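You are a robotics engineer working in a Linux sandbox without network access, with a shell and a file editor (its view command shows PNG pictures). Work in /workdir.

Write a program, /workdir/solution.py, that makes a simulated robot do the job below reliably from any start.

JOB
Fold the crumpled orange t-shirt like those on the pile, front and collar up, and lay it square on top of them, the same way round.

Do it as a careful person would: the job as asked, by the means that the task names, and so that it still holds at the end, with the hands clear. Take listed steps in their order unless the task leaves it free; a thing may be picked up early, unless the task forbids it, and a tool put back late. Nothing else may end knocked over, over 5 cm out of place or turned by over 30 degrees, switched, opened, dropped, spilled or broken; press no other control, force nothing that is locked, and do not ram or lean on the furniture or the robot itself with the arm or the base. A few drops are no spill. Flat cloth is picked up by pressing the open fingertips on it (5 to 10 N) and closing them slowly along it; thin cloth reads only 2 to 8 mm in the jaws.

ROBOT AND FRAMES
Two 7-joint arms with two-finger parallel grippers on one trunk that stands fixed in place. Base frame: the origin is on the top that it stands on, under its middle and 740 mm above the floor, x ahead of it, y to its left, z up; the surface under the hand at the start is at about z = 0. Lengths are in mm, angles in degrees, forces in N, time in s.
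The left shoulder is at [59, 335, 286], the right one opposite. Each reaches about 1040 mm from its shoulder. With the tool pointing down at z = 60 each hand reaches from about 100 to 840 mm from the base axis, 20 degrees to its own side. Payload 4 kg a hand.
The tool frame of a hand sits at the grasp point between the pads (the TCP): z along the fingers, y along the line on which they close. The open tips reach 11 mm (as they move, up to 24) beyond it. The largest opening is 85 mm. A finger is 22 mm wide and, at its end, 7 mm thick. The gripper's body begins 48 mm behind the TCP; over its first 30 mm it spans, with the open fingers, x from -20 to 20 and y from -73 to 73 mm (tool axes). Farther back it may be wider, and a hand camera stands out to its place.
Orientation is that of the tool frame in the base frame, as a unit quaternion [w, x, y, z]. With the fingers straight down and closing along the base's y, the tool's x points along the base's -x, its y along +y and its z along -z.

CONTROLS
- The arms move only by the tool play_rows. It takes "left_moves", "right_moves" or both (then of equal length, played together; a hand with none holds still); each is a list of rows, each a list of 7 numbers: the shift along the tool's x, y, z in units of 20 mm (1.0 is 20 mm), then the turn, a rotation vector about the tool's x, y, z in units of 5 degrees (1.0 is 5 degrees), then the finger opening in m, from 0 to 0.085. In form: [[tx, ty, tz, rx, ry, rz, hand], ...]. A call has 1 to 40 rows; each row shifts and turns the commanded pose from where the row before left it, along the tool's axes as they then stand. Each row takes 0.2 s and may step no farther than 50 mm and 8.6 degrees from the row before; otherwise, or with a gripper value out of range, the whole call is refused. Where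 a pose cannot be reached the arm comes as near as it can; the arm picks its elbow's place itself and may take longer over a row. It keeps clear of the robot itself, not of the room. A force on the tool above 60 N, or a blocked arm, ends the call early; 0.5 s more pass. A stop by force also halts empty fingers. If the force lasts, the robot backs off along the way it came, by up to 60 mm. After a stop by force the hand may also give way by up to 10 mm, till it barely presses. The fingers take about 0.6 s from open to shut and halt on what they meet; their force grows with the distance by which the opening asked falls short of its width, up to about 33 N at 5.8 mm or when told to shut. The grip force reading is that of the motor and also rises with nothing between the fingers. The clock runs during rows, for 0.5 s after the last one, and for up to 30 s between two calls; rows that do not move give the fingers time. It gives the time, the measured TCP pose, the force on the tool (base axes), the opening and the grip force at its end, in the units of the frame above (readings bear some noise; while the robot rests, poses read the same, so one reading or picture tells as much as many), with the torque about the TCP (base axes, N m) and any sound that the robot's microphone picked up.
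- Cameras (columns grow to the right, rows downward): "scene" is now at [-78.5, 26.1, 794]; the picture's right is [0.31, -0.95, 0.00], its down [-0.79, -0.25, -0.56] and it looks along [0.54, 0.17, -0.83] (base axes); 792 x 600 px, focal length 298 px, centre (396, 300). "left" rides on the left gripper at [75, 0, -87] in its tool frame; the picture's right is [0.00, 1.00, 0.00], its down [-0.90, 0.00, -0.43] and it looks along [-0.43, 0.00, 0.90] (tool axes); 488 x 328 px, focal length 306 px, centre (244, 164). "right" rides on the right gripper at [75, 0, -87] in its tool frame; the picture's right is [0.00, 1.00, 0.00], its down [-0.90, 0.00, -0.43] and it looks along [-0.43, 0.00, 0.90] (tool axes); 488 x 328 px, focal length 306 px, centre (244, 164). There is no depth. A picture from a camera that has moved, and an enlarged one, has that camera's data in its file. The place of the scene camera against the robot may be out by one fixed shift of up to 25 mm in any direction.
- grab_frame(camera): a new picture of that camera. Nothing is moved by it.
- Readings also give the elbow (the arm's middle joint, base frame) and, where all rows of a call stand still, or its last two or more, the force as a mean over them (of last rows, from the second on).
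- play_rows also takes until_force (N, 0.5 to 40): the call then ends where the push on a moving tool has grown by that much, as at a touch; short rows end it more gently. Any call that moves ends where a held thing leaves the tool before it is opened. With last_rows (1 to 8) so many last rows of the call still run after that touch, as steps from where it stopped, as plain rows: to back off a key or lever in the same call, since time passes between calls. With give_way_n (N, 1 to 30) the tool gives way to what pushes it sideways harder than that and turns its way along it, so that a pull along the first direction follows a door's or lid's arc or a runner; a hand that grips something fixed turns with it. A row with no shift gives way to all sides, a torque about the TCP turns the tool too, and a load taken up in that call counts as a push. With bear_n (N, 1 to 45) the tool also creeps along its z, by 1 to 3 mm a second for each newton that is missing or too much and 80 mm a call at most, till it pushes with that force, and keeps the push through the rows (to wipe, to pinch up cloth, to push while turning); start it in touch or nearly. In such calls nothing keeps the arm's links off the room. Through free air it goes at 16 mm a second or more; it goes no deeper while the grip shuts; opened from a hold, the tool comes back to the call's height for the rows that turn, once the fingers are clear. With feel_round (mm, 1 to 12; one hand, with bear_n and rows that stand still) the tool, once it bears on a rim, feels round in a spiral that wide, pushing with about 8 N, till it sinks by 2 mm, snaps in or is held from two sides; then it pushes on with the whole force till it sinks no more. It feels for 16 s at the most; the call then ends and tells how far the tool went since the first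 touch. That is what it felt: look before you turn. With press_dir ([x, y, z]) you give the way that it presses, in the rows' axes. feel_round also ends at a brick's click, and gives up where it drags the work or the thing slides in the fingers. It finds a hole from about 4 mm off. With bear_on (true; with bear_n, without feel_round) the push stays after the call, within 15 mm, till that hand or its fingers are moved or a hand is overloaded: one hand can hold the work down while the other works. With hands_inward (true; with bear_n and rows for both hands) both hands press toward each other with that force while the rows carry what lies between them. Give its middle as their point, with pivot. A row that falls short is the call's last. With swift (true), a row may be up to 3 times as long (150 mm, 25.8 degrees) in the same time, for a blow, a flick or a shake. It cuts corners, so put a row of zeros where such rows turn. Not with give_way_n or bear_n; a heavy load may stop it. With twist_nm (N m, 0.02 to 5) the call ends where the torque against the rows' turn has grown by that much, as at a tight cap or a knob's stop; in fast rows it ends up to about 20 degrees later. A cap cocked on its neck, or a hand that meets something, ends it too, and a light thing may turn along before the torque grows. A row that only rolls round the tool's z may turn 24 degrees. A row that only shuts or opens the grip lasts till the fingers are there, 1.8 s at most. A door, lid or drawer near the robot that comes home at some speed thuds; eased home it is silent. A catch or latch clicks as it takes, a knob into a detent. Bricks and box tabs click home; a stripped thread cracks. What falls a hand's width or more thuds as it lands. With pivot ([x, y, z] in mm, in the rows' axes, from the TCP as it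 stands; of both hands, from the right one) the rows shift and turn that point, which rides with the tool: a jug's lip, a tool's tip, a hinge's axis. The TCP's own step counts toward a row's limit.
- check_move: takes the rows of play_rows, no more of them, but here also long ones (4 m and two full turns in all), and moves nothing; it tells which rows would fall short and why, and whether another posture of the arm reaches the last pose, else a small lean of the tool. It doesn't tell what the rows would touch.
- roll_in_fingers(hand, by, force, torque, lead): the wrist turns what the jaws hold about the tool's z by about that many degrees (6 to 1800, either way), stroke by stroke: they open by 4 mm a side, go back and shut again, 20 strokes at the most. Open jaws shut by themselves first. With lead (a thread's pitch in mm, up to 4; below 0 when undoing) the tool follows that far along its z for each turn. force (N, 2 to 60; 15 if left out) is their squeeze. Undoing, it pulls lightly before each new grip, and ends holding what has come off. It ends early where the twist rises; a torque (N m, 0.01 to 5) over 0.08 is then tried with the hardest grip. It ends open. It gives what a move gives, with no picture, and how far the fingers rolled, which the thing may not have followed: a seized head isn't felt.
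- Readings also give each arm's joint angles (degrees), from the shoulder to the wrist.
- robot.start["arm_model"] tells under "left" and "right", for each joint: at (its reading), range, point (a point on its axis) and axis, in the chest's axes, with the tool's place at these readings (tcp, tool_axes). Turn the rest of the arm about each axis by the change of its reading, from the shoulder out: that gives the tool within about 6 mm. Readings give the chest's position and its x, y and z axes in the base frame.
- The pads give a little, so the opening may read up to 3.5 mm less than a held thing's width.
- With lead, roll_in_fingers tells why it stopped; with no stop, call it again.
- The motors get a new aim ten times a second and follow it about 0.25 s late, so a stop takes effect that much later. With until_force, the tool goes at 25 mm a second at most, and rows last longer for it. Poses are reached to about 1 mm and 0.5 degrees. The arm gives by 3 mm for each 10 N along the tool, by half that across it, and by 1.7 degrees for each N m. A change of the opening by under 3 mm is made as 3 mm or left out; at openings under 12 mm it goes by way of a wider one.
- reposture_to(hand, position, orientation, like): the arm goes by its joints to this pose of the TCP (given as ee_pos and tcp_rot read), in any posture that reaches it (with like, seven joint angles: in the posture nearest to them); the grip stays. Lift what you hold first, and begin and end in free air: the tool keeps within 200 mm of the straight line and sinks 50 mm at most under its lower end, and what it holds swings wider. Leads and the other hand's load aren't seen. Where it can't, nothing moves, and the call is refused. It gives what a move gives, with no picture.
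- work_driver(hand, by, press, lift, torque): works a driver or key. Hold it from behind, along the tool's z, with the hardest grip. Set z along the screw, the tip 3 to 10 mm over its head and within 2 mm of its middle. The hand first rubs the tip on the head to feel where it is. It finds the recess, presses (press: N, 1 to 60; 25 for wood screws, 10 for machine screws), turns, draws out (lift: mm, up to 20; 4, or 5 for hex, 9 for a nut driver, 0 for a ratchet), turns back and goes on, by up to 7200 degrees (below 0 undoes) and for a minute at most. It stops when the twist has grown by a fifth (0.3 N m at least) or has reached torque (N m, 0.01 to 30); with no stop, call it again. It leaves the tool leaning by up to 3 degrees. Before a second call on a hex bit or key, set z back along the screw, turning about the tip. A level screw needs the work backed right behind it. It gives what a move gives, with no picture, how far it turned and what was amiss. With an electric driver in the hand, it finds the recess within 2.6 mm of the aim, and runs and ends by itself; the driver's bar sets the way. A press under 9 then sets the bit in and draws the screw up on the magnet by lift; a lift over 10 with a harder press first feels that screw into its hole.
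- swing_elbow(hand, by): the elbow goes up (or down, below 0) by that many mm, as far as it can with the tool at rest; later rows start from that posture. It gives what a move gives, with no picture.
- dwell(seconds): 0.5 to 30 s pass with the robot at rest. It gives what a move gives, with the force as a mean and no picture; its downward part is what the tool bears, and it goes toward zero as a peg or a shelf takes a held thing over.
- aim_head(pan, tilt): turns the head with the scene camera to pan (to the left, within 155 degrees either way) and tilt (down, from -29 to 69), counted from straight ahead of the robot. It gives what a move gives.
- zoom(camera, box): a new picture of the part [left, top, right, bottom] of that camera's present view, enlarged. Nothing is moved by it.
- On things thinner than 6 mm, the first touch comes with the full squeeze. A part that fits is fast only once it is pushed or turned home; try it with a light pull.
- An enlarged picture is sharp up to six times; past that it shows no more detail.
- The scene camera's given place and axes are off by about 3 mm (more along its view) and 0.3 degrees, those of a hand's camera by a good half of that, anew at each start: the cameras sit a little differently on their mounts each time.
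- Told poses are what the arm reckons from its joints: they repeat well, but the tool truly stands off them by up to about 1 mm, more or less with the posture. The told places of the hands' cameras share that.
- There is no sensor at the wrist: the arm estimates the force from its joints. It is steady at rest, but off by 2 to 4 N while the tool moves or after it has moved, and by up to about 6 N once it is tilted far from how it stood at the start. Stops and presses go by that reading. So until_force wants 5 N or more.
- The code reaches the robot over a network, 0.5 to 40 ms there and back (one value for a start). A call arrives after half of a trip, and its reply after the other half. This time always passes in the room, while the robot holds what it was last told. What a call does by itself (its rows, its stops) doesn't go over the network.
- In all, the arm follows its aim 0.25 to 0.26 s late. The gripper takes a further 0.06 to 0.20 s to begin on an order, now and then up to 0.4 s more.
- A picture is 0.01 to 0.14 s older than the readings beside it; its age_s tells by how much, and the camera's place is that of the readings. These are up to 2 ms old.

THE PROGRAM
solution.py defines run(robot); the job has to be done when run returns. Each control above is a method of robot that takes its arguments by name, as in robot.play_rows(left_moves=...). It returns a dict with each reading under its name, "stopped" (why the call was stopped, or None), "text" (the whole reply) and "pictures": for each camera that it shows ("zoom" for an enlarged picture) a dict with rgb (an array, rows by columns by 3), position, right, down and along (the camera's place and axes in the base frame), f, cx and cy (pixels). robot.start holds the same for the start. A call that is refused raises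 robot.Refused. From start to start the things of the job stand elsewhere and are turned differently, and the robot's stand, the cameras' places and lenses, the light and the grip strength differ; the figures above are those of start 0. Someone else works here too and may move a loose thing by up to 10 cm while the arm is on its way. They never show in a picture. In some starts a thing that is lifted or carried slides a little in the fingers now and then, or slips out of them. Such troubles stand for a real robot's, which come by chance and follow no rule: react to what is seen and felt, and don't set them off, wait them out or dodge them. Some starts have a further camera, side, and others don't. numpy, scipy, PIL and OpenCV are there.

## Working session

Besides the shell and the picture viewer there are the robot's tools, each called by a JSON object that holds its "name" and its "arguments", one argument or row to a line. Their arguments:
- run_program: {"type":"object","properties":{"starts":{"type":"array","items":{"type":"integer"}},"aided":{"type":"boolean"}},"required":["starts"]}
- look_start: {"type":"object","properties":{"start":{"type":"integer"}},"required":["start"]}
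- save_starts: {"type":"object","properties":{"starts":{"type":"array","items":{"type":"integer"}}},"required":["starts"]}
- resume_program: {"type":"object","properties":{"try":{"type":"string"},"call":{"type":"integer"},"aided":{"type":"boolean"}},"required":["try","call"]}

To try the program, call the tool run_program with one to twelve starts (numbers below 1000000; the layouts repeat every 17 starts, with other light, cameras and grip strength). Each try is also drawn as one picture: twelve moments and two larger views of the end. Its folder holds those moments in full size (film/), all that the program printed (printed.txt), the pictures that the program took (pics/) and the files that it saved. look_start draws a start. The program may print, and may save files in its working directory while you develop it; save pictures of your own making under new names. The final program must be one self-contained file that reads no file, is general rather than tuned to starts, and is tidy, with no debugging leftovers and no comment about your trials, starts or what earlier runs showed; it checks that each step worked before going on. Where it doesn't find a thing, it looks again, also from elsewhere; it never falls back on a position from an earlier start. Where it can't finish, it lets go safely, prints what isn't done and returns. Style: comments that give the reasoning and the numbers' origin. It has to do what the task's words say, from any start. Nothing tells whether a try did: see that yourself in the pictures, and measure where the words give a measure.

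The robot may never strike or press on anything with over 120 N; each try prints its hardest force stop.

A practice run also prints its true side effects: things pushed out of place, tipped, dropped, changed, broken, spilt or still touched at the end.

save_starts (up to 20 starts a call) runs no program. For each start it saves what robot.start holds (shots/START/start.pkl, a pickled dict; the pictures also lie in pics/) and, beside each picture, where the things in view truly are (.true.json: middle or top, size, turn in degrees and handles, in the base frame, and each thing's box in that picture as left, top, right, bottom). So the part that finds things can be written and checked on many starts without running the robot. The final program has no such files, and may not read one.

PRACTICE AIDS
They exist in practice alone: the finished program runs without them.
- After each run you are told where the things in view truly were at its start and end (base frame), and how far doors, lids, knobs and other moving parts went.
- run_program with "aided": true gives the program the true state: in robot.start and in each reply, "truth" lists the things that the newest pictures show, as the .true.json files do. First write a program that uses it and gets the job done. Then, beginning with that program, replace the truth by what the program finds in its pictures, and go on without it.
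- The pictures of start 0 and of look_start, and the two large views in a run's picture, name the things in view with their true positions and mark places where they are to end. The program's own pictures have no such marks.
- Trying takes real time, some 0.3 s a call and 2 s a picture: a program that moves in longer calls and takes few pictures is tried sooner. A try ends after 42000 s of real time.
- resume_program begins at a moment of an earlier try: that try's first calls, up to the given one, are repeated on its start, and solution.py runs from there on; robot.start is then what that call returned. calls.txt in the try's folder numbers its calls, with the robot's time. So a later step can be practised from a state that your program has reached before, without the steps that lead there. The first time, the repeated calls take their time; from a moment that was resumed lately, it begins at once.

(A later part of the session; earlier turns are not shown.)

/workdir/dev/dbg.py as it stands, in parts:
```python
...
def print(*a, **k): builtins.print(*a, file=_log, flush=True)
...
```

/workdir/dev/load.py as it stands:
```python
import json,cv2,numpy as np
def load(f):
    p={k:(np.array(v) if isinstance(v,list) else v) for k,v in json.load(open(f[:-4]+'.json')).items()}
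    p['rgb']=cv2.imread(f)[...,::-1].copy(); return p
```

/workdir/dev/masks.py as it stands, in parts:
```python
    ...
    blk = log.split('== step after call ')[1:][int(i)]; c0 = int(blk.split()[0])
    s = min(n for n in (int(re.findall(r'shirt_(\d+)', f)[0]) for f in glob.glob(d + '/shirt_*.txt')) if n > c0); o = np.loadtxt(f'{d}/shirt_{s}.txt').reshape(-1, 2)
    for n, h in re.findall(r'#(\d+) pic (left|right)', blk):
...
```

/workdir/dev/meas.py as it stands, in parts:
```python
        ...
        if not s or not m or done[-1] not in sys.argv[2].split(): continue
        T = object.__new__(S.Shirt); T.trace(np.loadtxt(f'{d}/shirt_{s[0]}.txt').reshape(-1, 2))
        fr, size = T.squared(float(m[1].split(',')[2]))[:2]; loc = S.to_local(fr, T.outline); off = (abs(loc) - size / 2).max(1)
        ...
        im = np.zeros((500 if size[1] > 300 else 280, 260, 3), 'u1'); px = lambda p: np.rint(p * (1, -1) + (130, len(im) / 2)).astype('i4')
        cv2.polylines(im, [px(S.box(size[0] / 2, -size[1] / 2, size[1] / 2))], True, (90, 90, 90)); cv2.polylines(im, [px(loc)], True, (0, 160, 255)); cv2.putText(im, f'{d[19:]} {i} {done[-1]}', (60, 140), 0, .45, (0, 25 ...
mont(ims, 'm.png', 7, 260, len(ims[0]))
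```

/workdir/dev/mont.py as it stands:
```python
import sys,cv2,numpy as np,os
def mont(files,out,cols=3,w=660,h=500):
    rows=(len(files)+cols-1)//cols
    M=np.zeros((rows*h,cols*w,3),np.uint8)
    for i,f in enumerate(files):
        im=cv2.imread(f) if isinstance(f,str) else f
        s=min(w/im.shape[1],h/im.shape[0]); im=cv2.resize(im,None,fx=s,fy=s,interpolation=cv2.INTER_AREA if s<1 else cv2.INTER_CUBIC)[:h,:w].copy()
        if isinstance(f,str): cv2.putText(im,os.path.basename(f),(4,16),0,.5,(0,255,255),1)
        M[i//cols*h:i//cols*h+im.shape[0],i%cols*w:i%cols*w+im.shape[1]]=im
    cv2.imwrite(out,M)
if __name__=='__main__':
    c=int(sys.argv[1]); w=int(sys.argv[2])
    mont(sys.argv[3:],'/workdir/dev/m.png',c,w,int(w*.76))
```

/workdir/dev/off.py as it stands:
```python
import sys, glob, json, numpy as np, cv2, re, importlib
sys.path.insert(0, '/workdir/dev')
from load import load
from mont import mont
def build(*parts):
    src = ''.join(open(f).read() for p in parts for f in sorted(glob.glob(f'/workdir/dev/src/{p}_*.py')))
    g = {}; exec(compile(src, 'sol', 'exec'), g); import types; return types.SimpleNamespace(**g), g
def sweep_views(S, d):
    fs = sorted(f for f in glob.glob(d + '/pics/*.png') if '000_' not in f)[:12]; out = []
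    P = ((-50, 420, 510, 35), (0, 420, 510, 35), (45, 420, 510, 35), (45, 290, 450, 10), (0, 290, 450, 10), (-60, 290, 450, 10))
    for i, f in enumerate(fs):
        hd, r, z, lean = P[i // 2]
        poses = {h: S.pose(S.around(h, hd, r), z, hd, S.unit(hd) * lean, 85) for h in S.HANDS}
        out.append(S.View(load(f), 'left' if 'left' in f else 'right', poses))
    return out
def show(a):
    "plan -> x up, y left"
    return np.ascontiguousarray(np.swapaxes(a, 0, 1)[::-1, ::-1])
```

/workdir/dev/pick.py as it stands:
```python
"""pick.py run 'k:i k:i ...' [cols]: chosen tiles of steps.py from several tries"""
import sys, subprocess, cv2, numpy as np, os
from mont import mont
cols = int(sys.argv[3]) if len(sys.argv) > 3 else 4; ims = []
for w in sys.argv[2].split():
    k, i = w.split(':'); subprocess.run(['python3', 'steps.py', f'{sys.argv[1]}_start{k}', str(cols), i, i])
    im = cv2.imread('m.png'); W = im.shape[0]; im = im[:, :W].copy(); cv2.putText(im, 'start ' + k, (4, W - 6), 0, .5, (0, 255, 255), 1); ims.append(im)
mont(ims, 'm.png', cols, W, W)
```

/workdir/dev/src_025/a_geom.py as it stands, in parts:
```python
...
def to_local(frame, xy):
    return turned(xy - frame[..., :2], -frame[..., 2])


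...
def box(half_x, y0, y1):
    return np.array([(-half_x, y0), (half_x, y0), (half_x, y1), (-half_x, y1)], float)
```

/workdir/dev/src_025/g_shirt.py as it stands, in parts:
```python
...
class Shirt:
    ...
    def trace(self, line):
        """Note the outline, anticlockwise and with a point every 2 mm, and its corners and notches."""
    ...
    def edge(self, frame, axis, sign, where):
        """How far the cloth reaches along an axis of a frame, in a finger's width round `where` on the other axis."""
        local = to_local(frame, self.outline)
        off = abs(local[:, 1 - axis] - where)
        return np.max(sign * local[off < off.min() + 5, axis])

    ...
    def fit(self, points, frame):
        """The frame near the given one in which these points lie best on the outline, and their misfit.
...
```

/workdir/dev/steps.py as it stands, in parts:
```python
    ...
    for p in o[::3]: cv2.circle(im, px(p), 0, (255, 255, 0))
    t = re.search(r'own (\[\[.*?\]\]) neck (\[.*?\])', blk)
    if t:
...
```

View /workdir/dev/m.png

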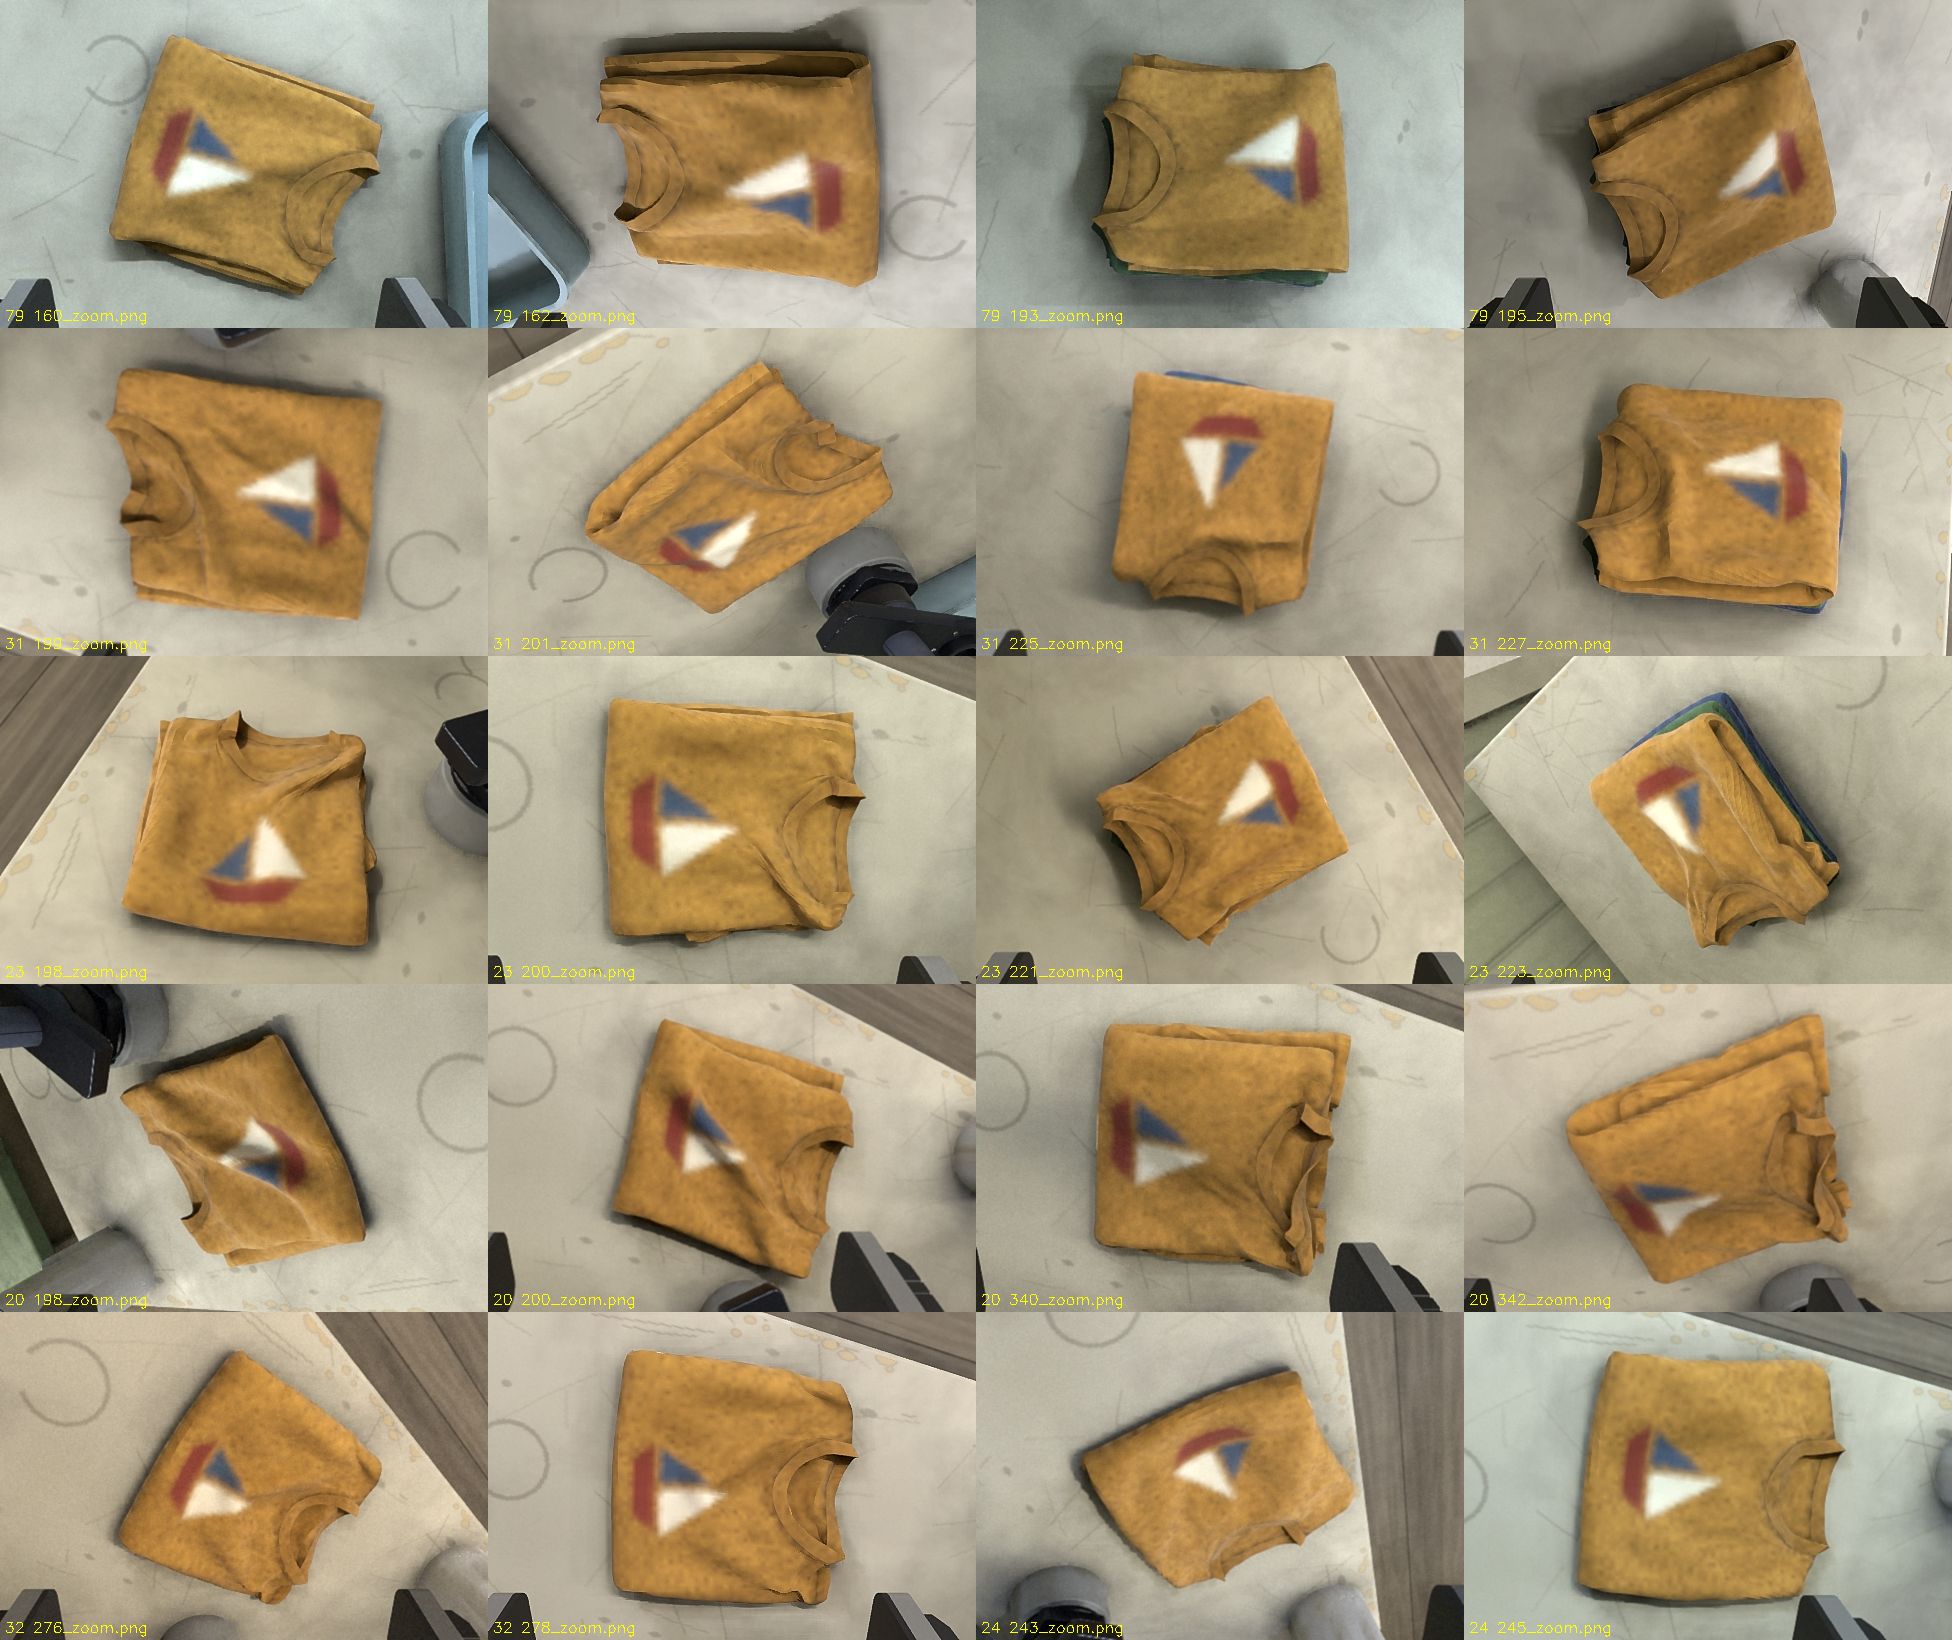

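```bash
cd /workdir/dev; cat pinches.py; python3 pinches.py 025 'half'; cat feet.py; python3 feet.py 025 half
```

```text
import sys, glob, re
for d in sorted(glob.glob(f'/workdir/runs/{sys.argv[1]}*_start*')):
    name = None; out = ''; t0 = 0
    for l in open(d + '/log.txt'):
        m = re.match(r"-- do \['(\w+)", l)
        if m:
            name = m[1]
        if not re.search(sys.argv[2], name or '-'): 
            m = re.match(r'#\d+ \[\d+s t=([\d.]+)', l); t0 = float(m[1]) if m else t0; continue
        if l.startswith('-- do'): out += f'\n{d[14:]:12} {name:6}'
        m = re.match(r'\s+aim (\w+) \[(.*?)\]', l)
        if m: v = [float(x) for x in m[2].split()]; out += f' {m[1][0]}t({v[4]:.0f},{v[5]:.0f})c{v[3] % 360:.0f}'
        m = re.match(r'#\d+ \[\d+s t=([\d.]+) cpu[\d.]+\] ([a-z_]+)(\d+)', l)
        if m:
            if m[2] in ('pinch', 'shut'):
                H = re.findall(r'\[(-?\d+),(-?\d+),(-?\d+)\] F\[(-?\d+),(-?\d+),(-?\d+)\] o([\d.]+) g(\d+)', l)
                if m[2] == 'pinch': out += ' P' + '/'.join(h[5] for h in H)
                else: out += f' | {float(m[1]) - t0:.1f}s ' + '/'.join(f'{h[6]}g{h[7]}' for h in H)
            t0 = float(m[1])
        if l.startswith('Trying'): out += ' FAIL'
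    print('\n'.join(x for x in out.split('\n') if ' P' in x))

025_start17  half   lt(-3,-4)c145 rt(-9,-0)c325 P4/4 P4/5 P6/7

025_start20  half   lt(-3,-4)c140 rt(-9,1)c320 P5/3 P6/7 P7/7
025_start20  half   lt(-6,-2)c325 rt(-21,8)c325 P6/2 P12/6 P13/7
025_start23  half   lt(-9,-1)c148 rt(-15,3)c328 P8/1 P5/7 P7/9 FAIL
025_start24  half   lt(-6,-2)c327 rt(-21,8)c327 P5/3 P6/8 P7/8
025_start31  half   lt(-9,-0)c145 rt(-14,4)c325 P6/2 P5/4 P7/6 FAIL
025_start32  half   lt(-6,-2)c325 rt(-14,4)c325 P5/3 P6/5 P6/6

025_start70  half   lt(1,5)c168 rt(-6,6)c348 P3/3 P2/6 P4/7
025_start70  half   lt(1,5)c167 rt(-6,6)c347 P2/4 P7/6 P5/8
025_start77  half   lt(-6,6)c168 rt(-13,8)c348 P4/6 P7/6 P8/7
025_start79  half   lt(1,5)c166 rt(-6,7)c346 P3/6 P7/4 P7/5
"""feet.py run name [starts]: where the fingers came down, on the picture taken just before"""
from off import *
S, g = build('[a-i]'); ims = []
for d in sorted(glob.glob(f'/workdir/runs/{sys.argv[1]}_start*')):
    if len(sys.argv) > 3 and d.split('start')[1] not in sys.argv[3].split(): continue
    log = open(d + '/log.txt').read()
    files = sorted(f for f in glob.glob(d + '/pics/*.png') if '/000_' not in f); pic = dict(zip(map(int, re.findall(r'(?m)^#(\d+) pic', log)), files))
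    for blk in log.split("-- do ['")[1:]:
        if not blk.startswith(sys.argv[2]): continue
        blk = blk.split('== step')[0]; P = [l for l in blk.split('\n') if re.search(r'\] (pinch1|shut1) ', l)]
        for n, h, a in re.findall(r'#(\d+) pic (left|right).*\n\s+aim \w+ \[(.*?)\]', blk):
            G = np.array([float(v) for v in a.split()]); inw, lean = S.inward_of(G); side = S.unit(G[3]); p = load(pic[int(n)]); W = 240; k = 2.
            u, v = np.meshgrid((np.arange(W) - W / 2) / k, (np.arange(W) - W / 2) / k); acr = S.turned(inw, 90)
            pts = S.at(G[:2] + u[..., None] * acr + (v + 10)[..., None] * inw - 10 * inw, 5); sl = (pts - p['position']) @ np.array([p['right'], p['down'], p['along']]).T
            uv = (np.array([p['cx'], p['cy']]) - .5 + p['f'] * sl[..., :2] / sl[..., 2:]).astype('f4'); im = cv2.remap(p['rgb'][..., ::-1].copy(), uv, None, cv2.INTER_CUBIC)
            im = np.clip(im * (230 / np.percentile(im, 99)), 0, 255).astype('u1')
            px = lambda q: (int(W / 2 + k * (q - G[:2]) @ acr), int(W / 2 + k * (q - G[:2]) @ inw))
            for a0, a1 in ((0, 7), (-G[6], -G[6] - 7)): cv2.rectangle(im, px(G[:2] + a0 * inw - 11 * acr), px(G[:2] + a1 * inw + 11 * acr), (255, 0, 0), 1)
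            tip = G[4:6] @ side
            if abs(tip) > 3: cv2.circle(im, px(G[:2] - np.sign(tip) * 11 * side), 3, (0, 0, 255), -1)
            o = re.findall(r' o([\d.]+) ', P[0])[h == 'right'] if P else '?'
            cv2.putText(im, f"{d.split('start')[1]} {h[0]} tip{abs(tip):.0f} o{o}", (4, 14), 0, .5, (0, 0, 200) if o == '0.0' else (0, 110, 0), 2); ims.append(im)
mont(ims, 'm.png', 8, 240, 240)
```

View /workdir/dev/m.png

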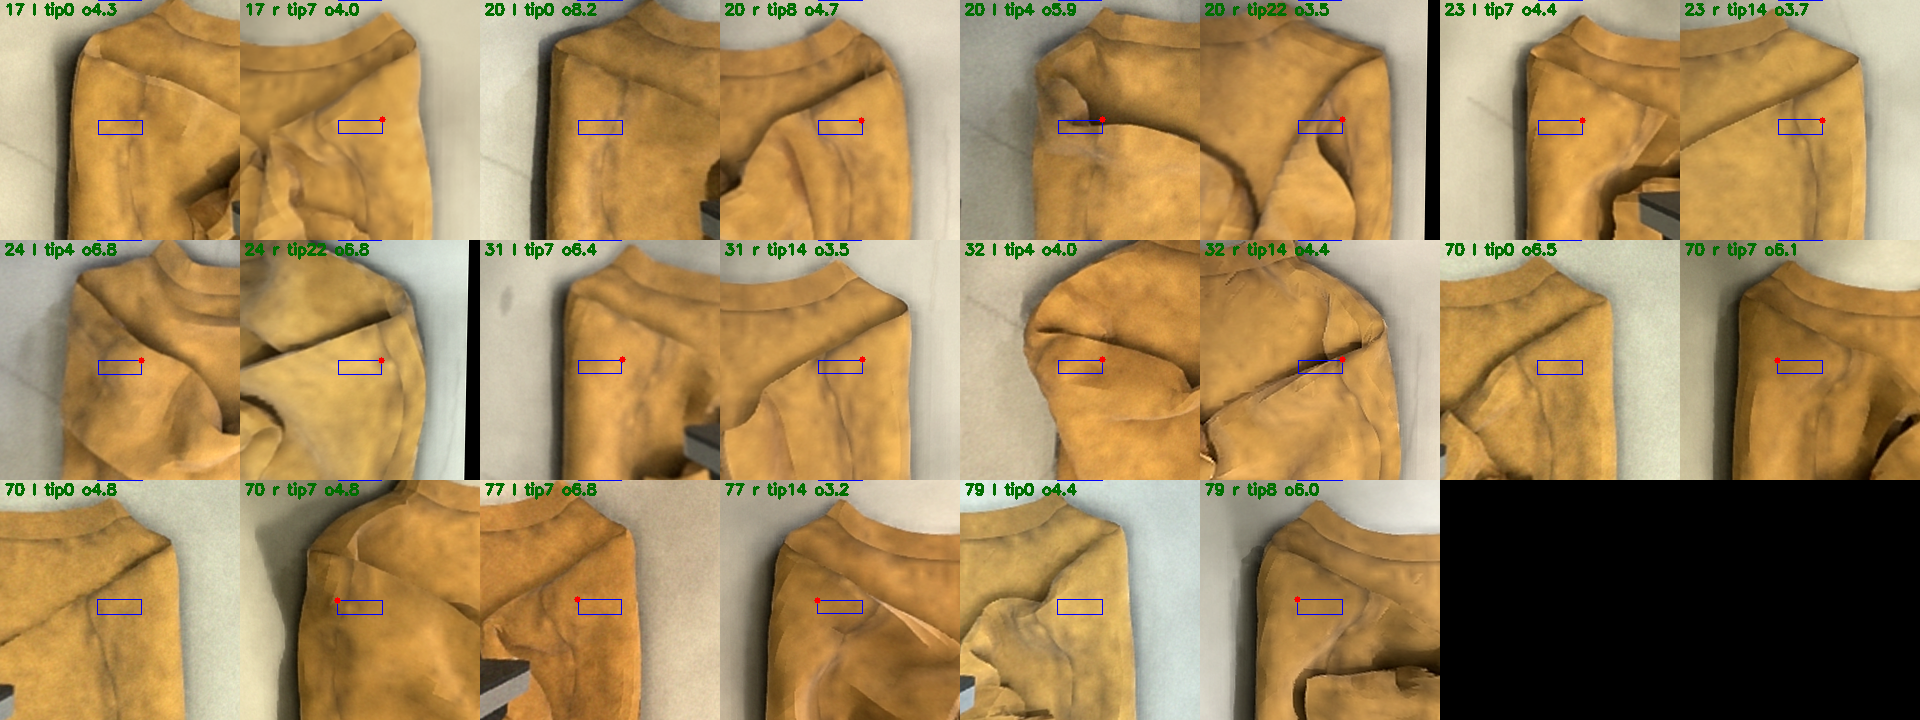

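```bash
cd /workdir/dev; for k in 17 20 23 24 31 32 70 77 79; do echo -n "$k: "; python3 - <<E
import re
L=open('/workdir/runs/025_start$k/log.txt').read().split('== step after call ')[1:]
print(' '.join(f"{i}:{(re.findall(r'-- do ..(\w+)',b) or ['-'])[-1]}" for i,b in enumerate(L)))
E
done; SZ=520 python3 pick.py 025 "17:6 17:7 17:8 17:9 17:10 20:6 20:7 20:8 20:9 20:10 23:5 23:6 23:7 23:8 23:9 32:10 32:11 32:12 32:13 32:14" 5
```

```text
17: 0:heap 1:tip 2:spread 3:spread 4:hem 5:hem 6:side 7:side 8:tow 9:half 10:stack 11:heap 12:tip 13:spread 14:spread 15:hem 16:hem 17:side 18:side
20: 0:heap 1:tip 2:spread 3:spread 4:hem 5:hem 6:side 7:side 8:tow 9:half 10:heap 11:hem 12:spread 13:spread 14:hem 15:side 16:side 17:tow 18:half 19:heap 20:tip
23: 0:heap 1:hem 2:spread 3:hem 4:hem 5:side 6:side 7:tow 8:half 9:- 10:stack 11:-
24: 0:heap 1:tip 2:spread 3:spread 4:heap 5:tip 6:spread 7:spread 8:hem 9:side 10:side 11:tow 12:half 13:stack 14:heap 15:tip 16:spread 17:spread 18:spread 19:spread 20:spread
31: 0:heap 1:tip 2:spread 3:spread 4:hem 5:hem 6:side 7:side 8:tow 9:half 10:- 11:stack 12:-
32: 0:heap 1:tip 2:spread 3:spread 4:hem 5:spread 6:spread 7:spread 8:spread 9:hem 10:side 11:side 12:tow 13:half 14:heap 15:tip 16:spread 17:spread 18:hem 19:hem
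70: 0:heap 1:tip 2:spread 3:spread 4:hem 5:side 6:side 7:half 8:stack 9:heap 10:tip 11:spread 12:spread 13:hem 14:hem 15:side 16:side 17:half 18:stack 19:-
77: 0:heap 1:heap 2:tip 3:spread 4:spread 5:hem 6:spread 7:spread 8:hem 9:side 10:side 11:half 12:stack 13:heap 14:tip 15:spread 16:spread 17:hem 18:hem
79: 0:heap 1:tip 2:spread 3:spread 4:hem 5:side 6:side 7:half 8:stack 9:-Traceback (most recent call last):
  File "/workdir/dev/steps.py", line 38, in <module>
    mont(ims, '/workdir/dev/m.png', cols, W, W)
    ~~~~^^^^^^^^^^^^^^^^^^^^^^^^^^^^^^^^^^^^^^^
  File "/workdir/dev/mont.py", line 10, in mont
    cv2.imwrite(out,M)
    ~~~~~~~~~~~^^^^^^^
cv2.error: OpenCV(4.12.0) /io/opencv/modules/imgcodecs/src/loadsave.cpp:1146: error: (-215:Assertion failed) !_img.empty() in function 'imwrite'
```

View /workdir/dev/m.png

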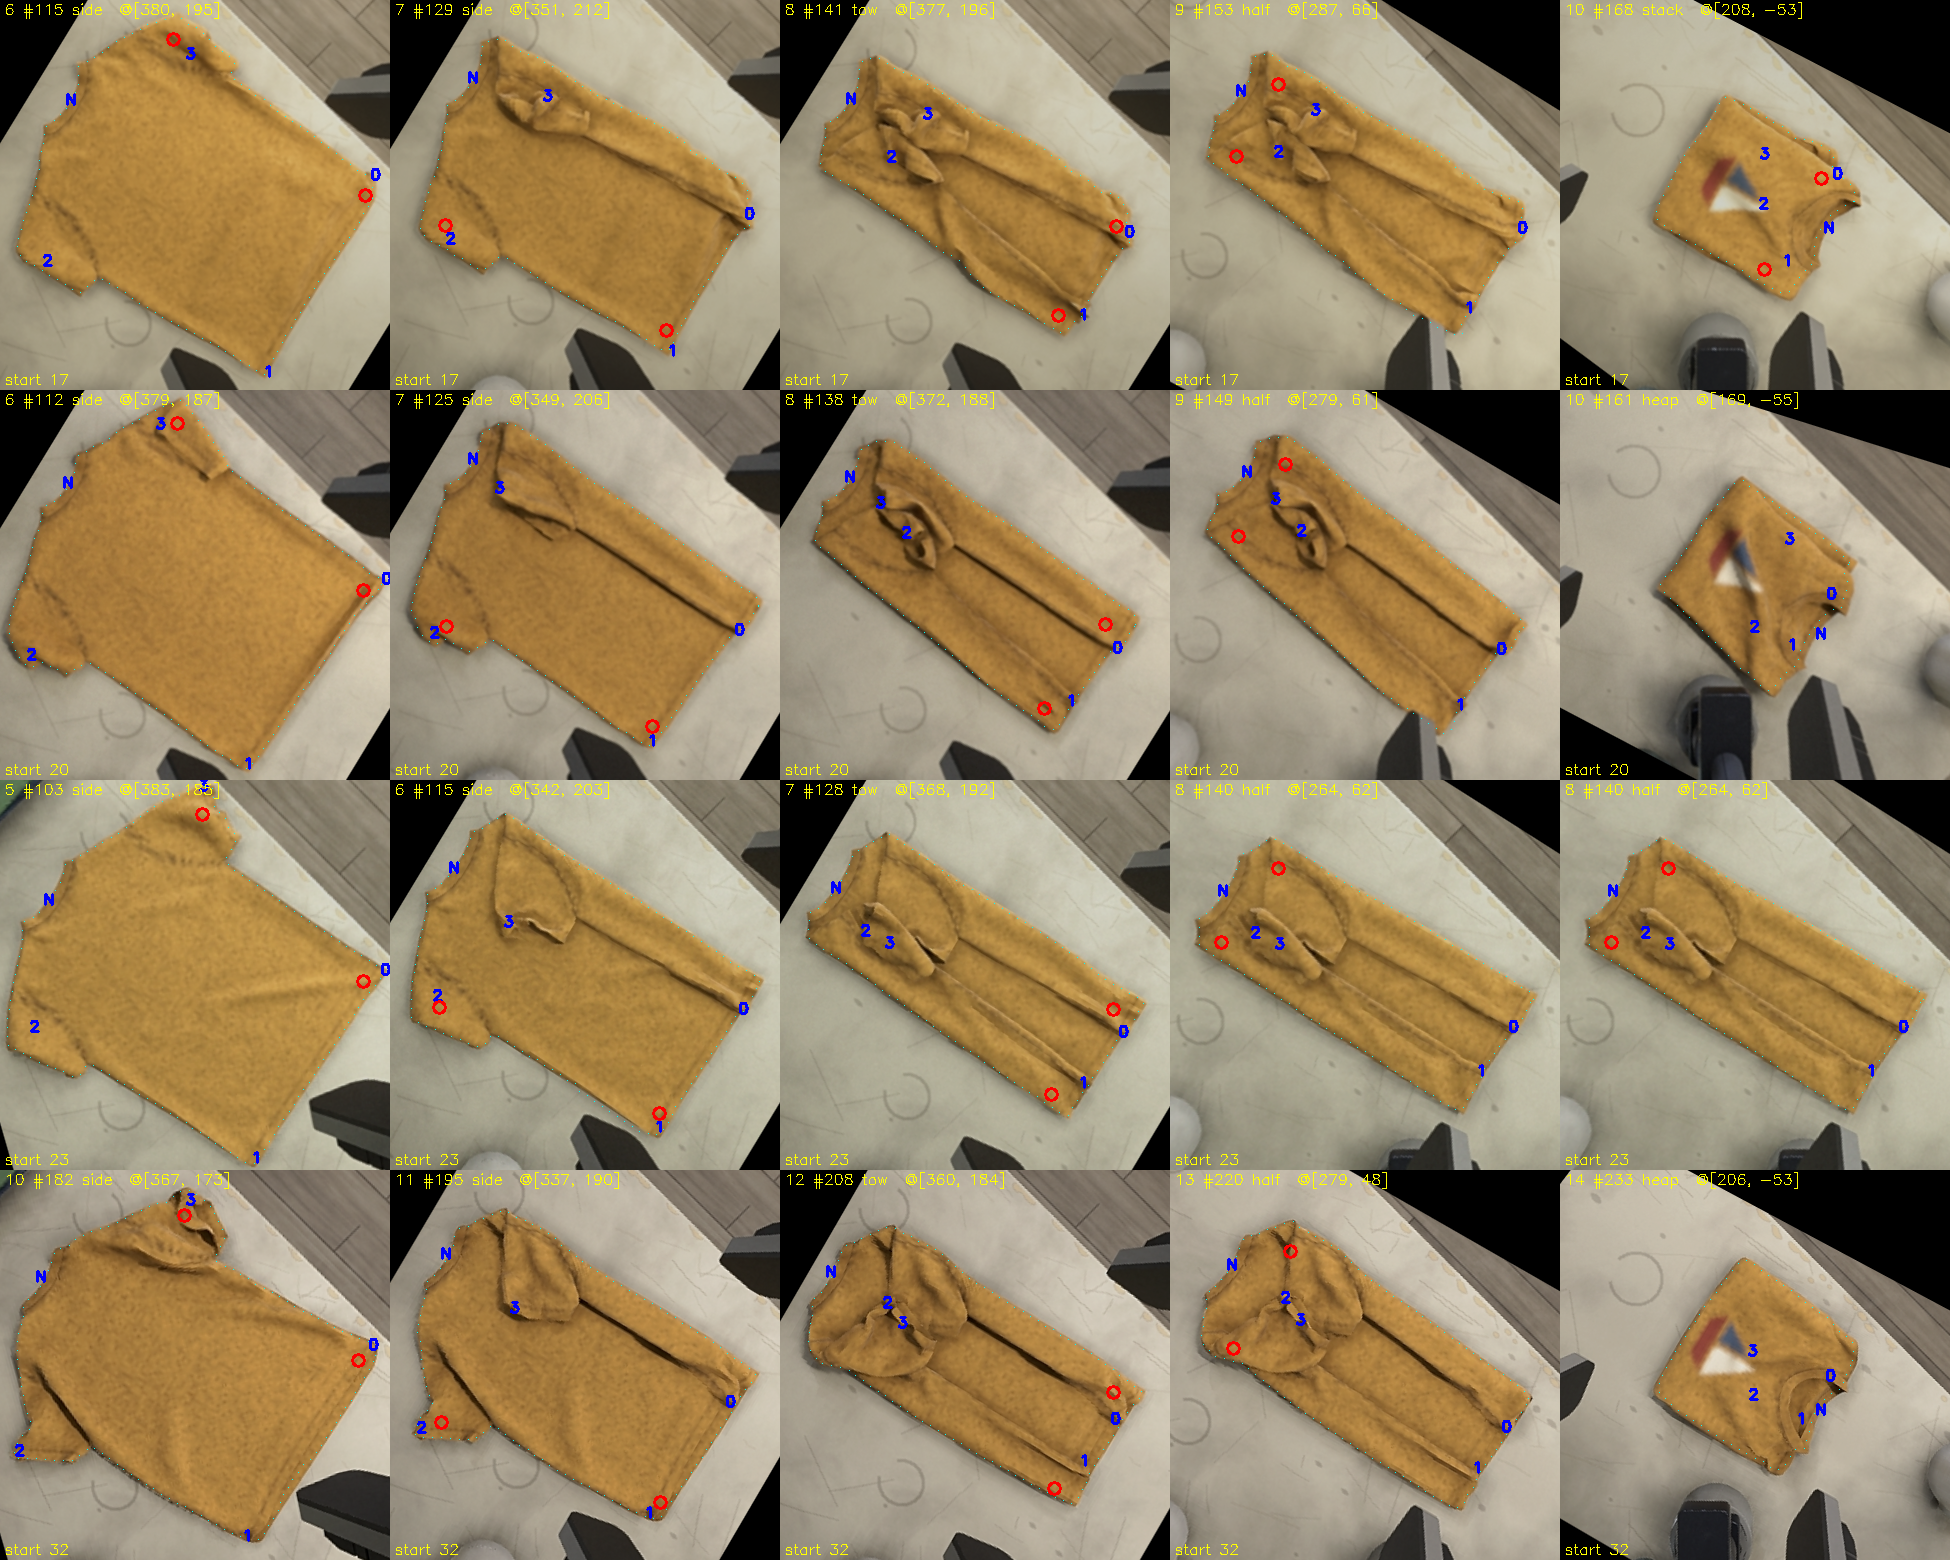

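```bash
cd /workdir/dev; cat > strips.py <<'E'
"""strips.py run: edges of the shirt around the side folds, in the frame of the flat shirt"""
from off import *
S, g = build('[a-i]'); np.set_printoptions(precision=0, suppress=True, linewidth=250); ims = []
for d in sorted(glob.glob(f'/workdir/runs/{sys.argv[1]}*_start*')):
    L = open(d + '/log.txt').read().split('== step after call ')[1:]
    sh = sorted(int(re.findall(r'shirt_(\d+)', f)[0]) for f in glob.glob(d + '/shirt_*.txt')); fr = None
    def get(i):
        c0 = int(L[i].split()[0]); s = [k for k in sh if c0 < k]
        if not s: return None
        T = object.__new__(S.Shirt); T.trace(np.loadtxt(f'{d}/shirt_{s[0]}.txt').reshape(-1, 2)); return T
    names = [(re.findall(r"-- do ..(\w+)", b) or ['-'])[-1] for b in L]
    for i in range(len(L) - 2):
        if names[i:i + 2] == ['side', 'side']:
            fr = np.array(eval(re.findall(r'fit \[array\((\[.*?\])', L[i])[-1].replace('.,', ',')), float); fr = get(i).fit(S.BODY, fr)[0]
            im = np.zeros((500, 460, 3), 'u1'); px = lambda p: np.rint(p * (1, -1) + (230, 465)).astype('i4')
            cv2.polylines(im, [px(S.box(93, 0, 428))], True, (90, 90, 90))
            for j, c in ((0, (0, 160, 255)), (1, (0, 255, 0)), (2, (255, 255, 255))):
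                T = get(i + j)
                if T is None: continue
                cv2.polylines(im, [px(S.to_local(fr, T.outline))], True, c)
                t = re.search(r'neck (\[.*?\])', L[i + j]); n = S.to_local(fr, np.array(eval(t[1])[:2])) if t else None
                if t: cv2.circle(im, tuple(px(n).tolist()), 3, c, -1)
                print(d[14:], i + j, 'neck', n, 'R', np.array([T.edge(fr, 0, 1, y) for y in (20, 100, 200, 300, 380)]), 'L', np.array([T.edge(fr, 0, -1, y) for y in (20, 100, 200, 300, 380)]))
            cv2.putText(im, f'{d[19:]} {i}', (180, 240), 0, .5, (0, 255, 255), 1); ims.append(im)
mont(ims, 'm.png', 5, 390, 424)
E
python3 strips.py 025
```

```text
025_start17 6 neck [ 17. 414.] R [147. 152. 157. 188. 163.] L [152. 155. 160. 193. 164.]
025_start17 7 neck [ 17. 414.] R [88. 95. 96. 89. 84.] L [151. 155. 159. 193. 162.]
025_start17 8 neck [ 16. 414.] R [90. 95. 96. 89. 85.] L [96. 99. 89. 83. 82.]
025_start20 6 neck [ 15. 420.] R [158. 158. 157. 179. 174.] L [153. 156. 158. 200. 170.]
025_start20 7 neck [ 17. 419.] R [94. 93. 93. 89. 90.] L [154. 157. 158. 200. 170.]
025_start20 8 neck [ 17. 419.] R [94. 93. 92. 89. 91.] L [97. 97. 92. 87. 81.]
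025_start20 15 neck [-11. 427.] R [160. 157. 158. 182. 128.] L [157. 158. 155. 211. 176.]
025_start20 16 neck [-10. 426.] R [91. 91. 92. 89. 90.] L [154. 156. 153. 212. 172.]
025_start20 17 neck [-12. 425.] R [90. 90. 92. 89. 90.] L [88. 96. 97. 96. 96.]
025_start23 5 neck [-11. 424.] R [159. 158. 160. 216. 168.] L [157. 157. 160. 195. 180.]
025_start23 6 neck [ -9. 423.] R [94. 93. 92. 89. 91.] L [163. 163. 161. 197. 180.]
025_start23 7 neck [-10. 423.] R [92. 93. 92. 90. 92.] L [93. 93. 90. 87. 85.]
025_start24 9 neck [-10. 417.] R [157. 150. 151. 213. 144.] L [152. 153. 155. 204. 152.]
025_start24 10 neck [ -9. 415.] R [ 98. 101. 100.  96.  99.] L [151. 153. 154. 204. 153.]
025_start24 11 neck [-10. 415.] R [ 99. 100.  99.  95.  98.] L [92. 95. 94. 95. 96.]
025_start31 6 neck [ -1. 426.] R [156. 157. 157. 177. 168.] L [156. 156. 160. 209. 176.]
025_start31 7 neck [  0. 426.] R [90. 93. 95. 90. 90.] L [161. 160. 161. 209. 173.]
025_start31 8 neck [  0. 426.] R [92. 93. 95. 91. 90.] L [96. 95. 90. 85. 85.]
025_start32 10 neck [ -2. 434.] R [162. 151. 146. 203. 134.] L [150. 155. 157. 206. 137.]
025_start32 11 neck [ -0. 432.] R [91. 94. 93. 95. 94.] L [152. 158. 160. 208. 143.]
025_start32 12 neck [ -1. 432.] R [91. 95. 93. 97. 96.] L [ 92.  97. 101. 100. 108.]
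025_start70 5 neck [ -5. 424.] R [159. 159. 161. 210. 171.] L [160. 160. 160. 194. 179.]
025_start70 6 neck [ -5. 424.] R [100.  99.  91.  86.  83.] L [160. 159. 161. 193. 177.]
025_start70 7 neck [ -6. 424.] R [97. 97. 89. 84. 82.] L [95. 96. 94. 90. 87.]
025_start70 15 neck [ -6. 429.] R [161. 156. 157. 234. 170.] L [153. 155. 158. 184. 165.]
025_start70 16 neck [ -4. 427.] R [96. 98. 94. 86. 81.] L [154. 156. 158. 185. 166.]
025_start70 17 neck [ -4. 427.] R [91. 93. 91. 84. 79.] L [102. 108. 109. 111. 114.]
025_start77 9 neck [ -0. 418.] R [155. 156. 159. 197. 141.] L [158. 157. 155. 207. 164.]
025_start77 10 neck [ -0. 418.] R [86. 96. 91. 89. 88.] L [158. 157. 155. 209. 165.]
025_start77 11 neck [ -1. 418.] R [87. 96. 92. 89. 88.] L [98. 96. 93. 91. 88.]
025_start79 5 neck [ -7. 425.] R [158. 159. 159. 201. 169.] L [159. 159. 160. 188. 177.]
025_start79 6 neck [ -4. 423.] R [88. 90. 90. 87. 84.] L [160. 161. 162. 190. 178.]
025_start79 7 neck [ -5. 423.] R [89. 90. 90. 87. 84.] L [98. 99. 96. 92. 88.]
```

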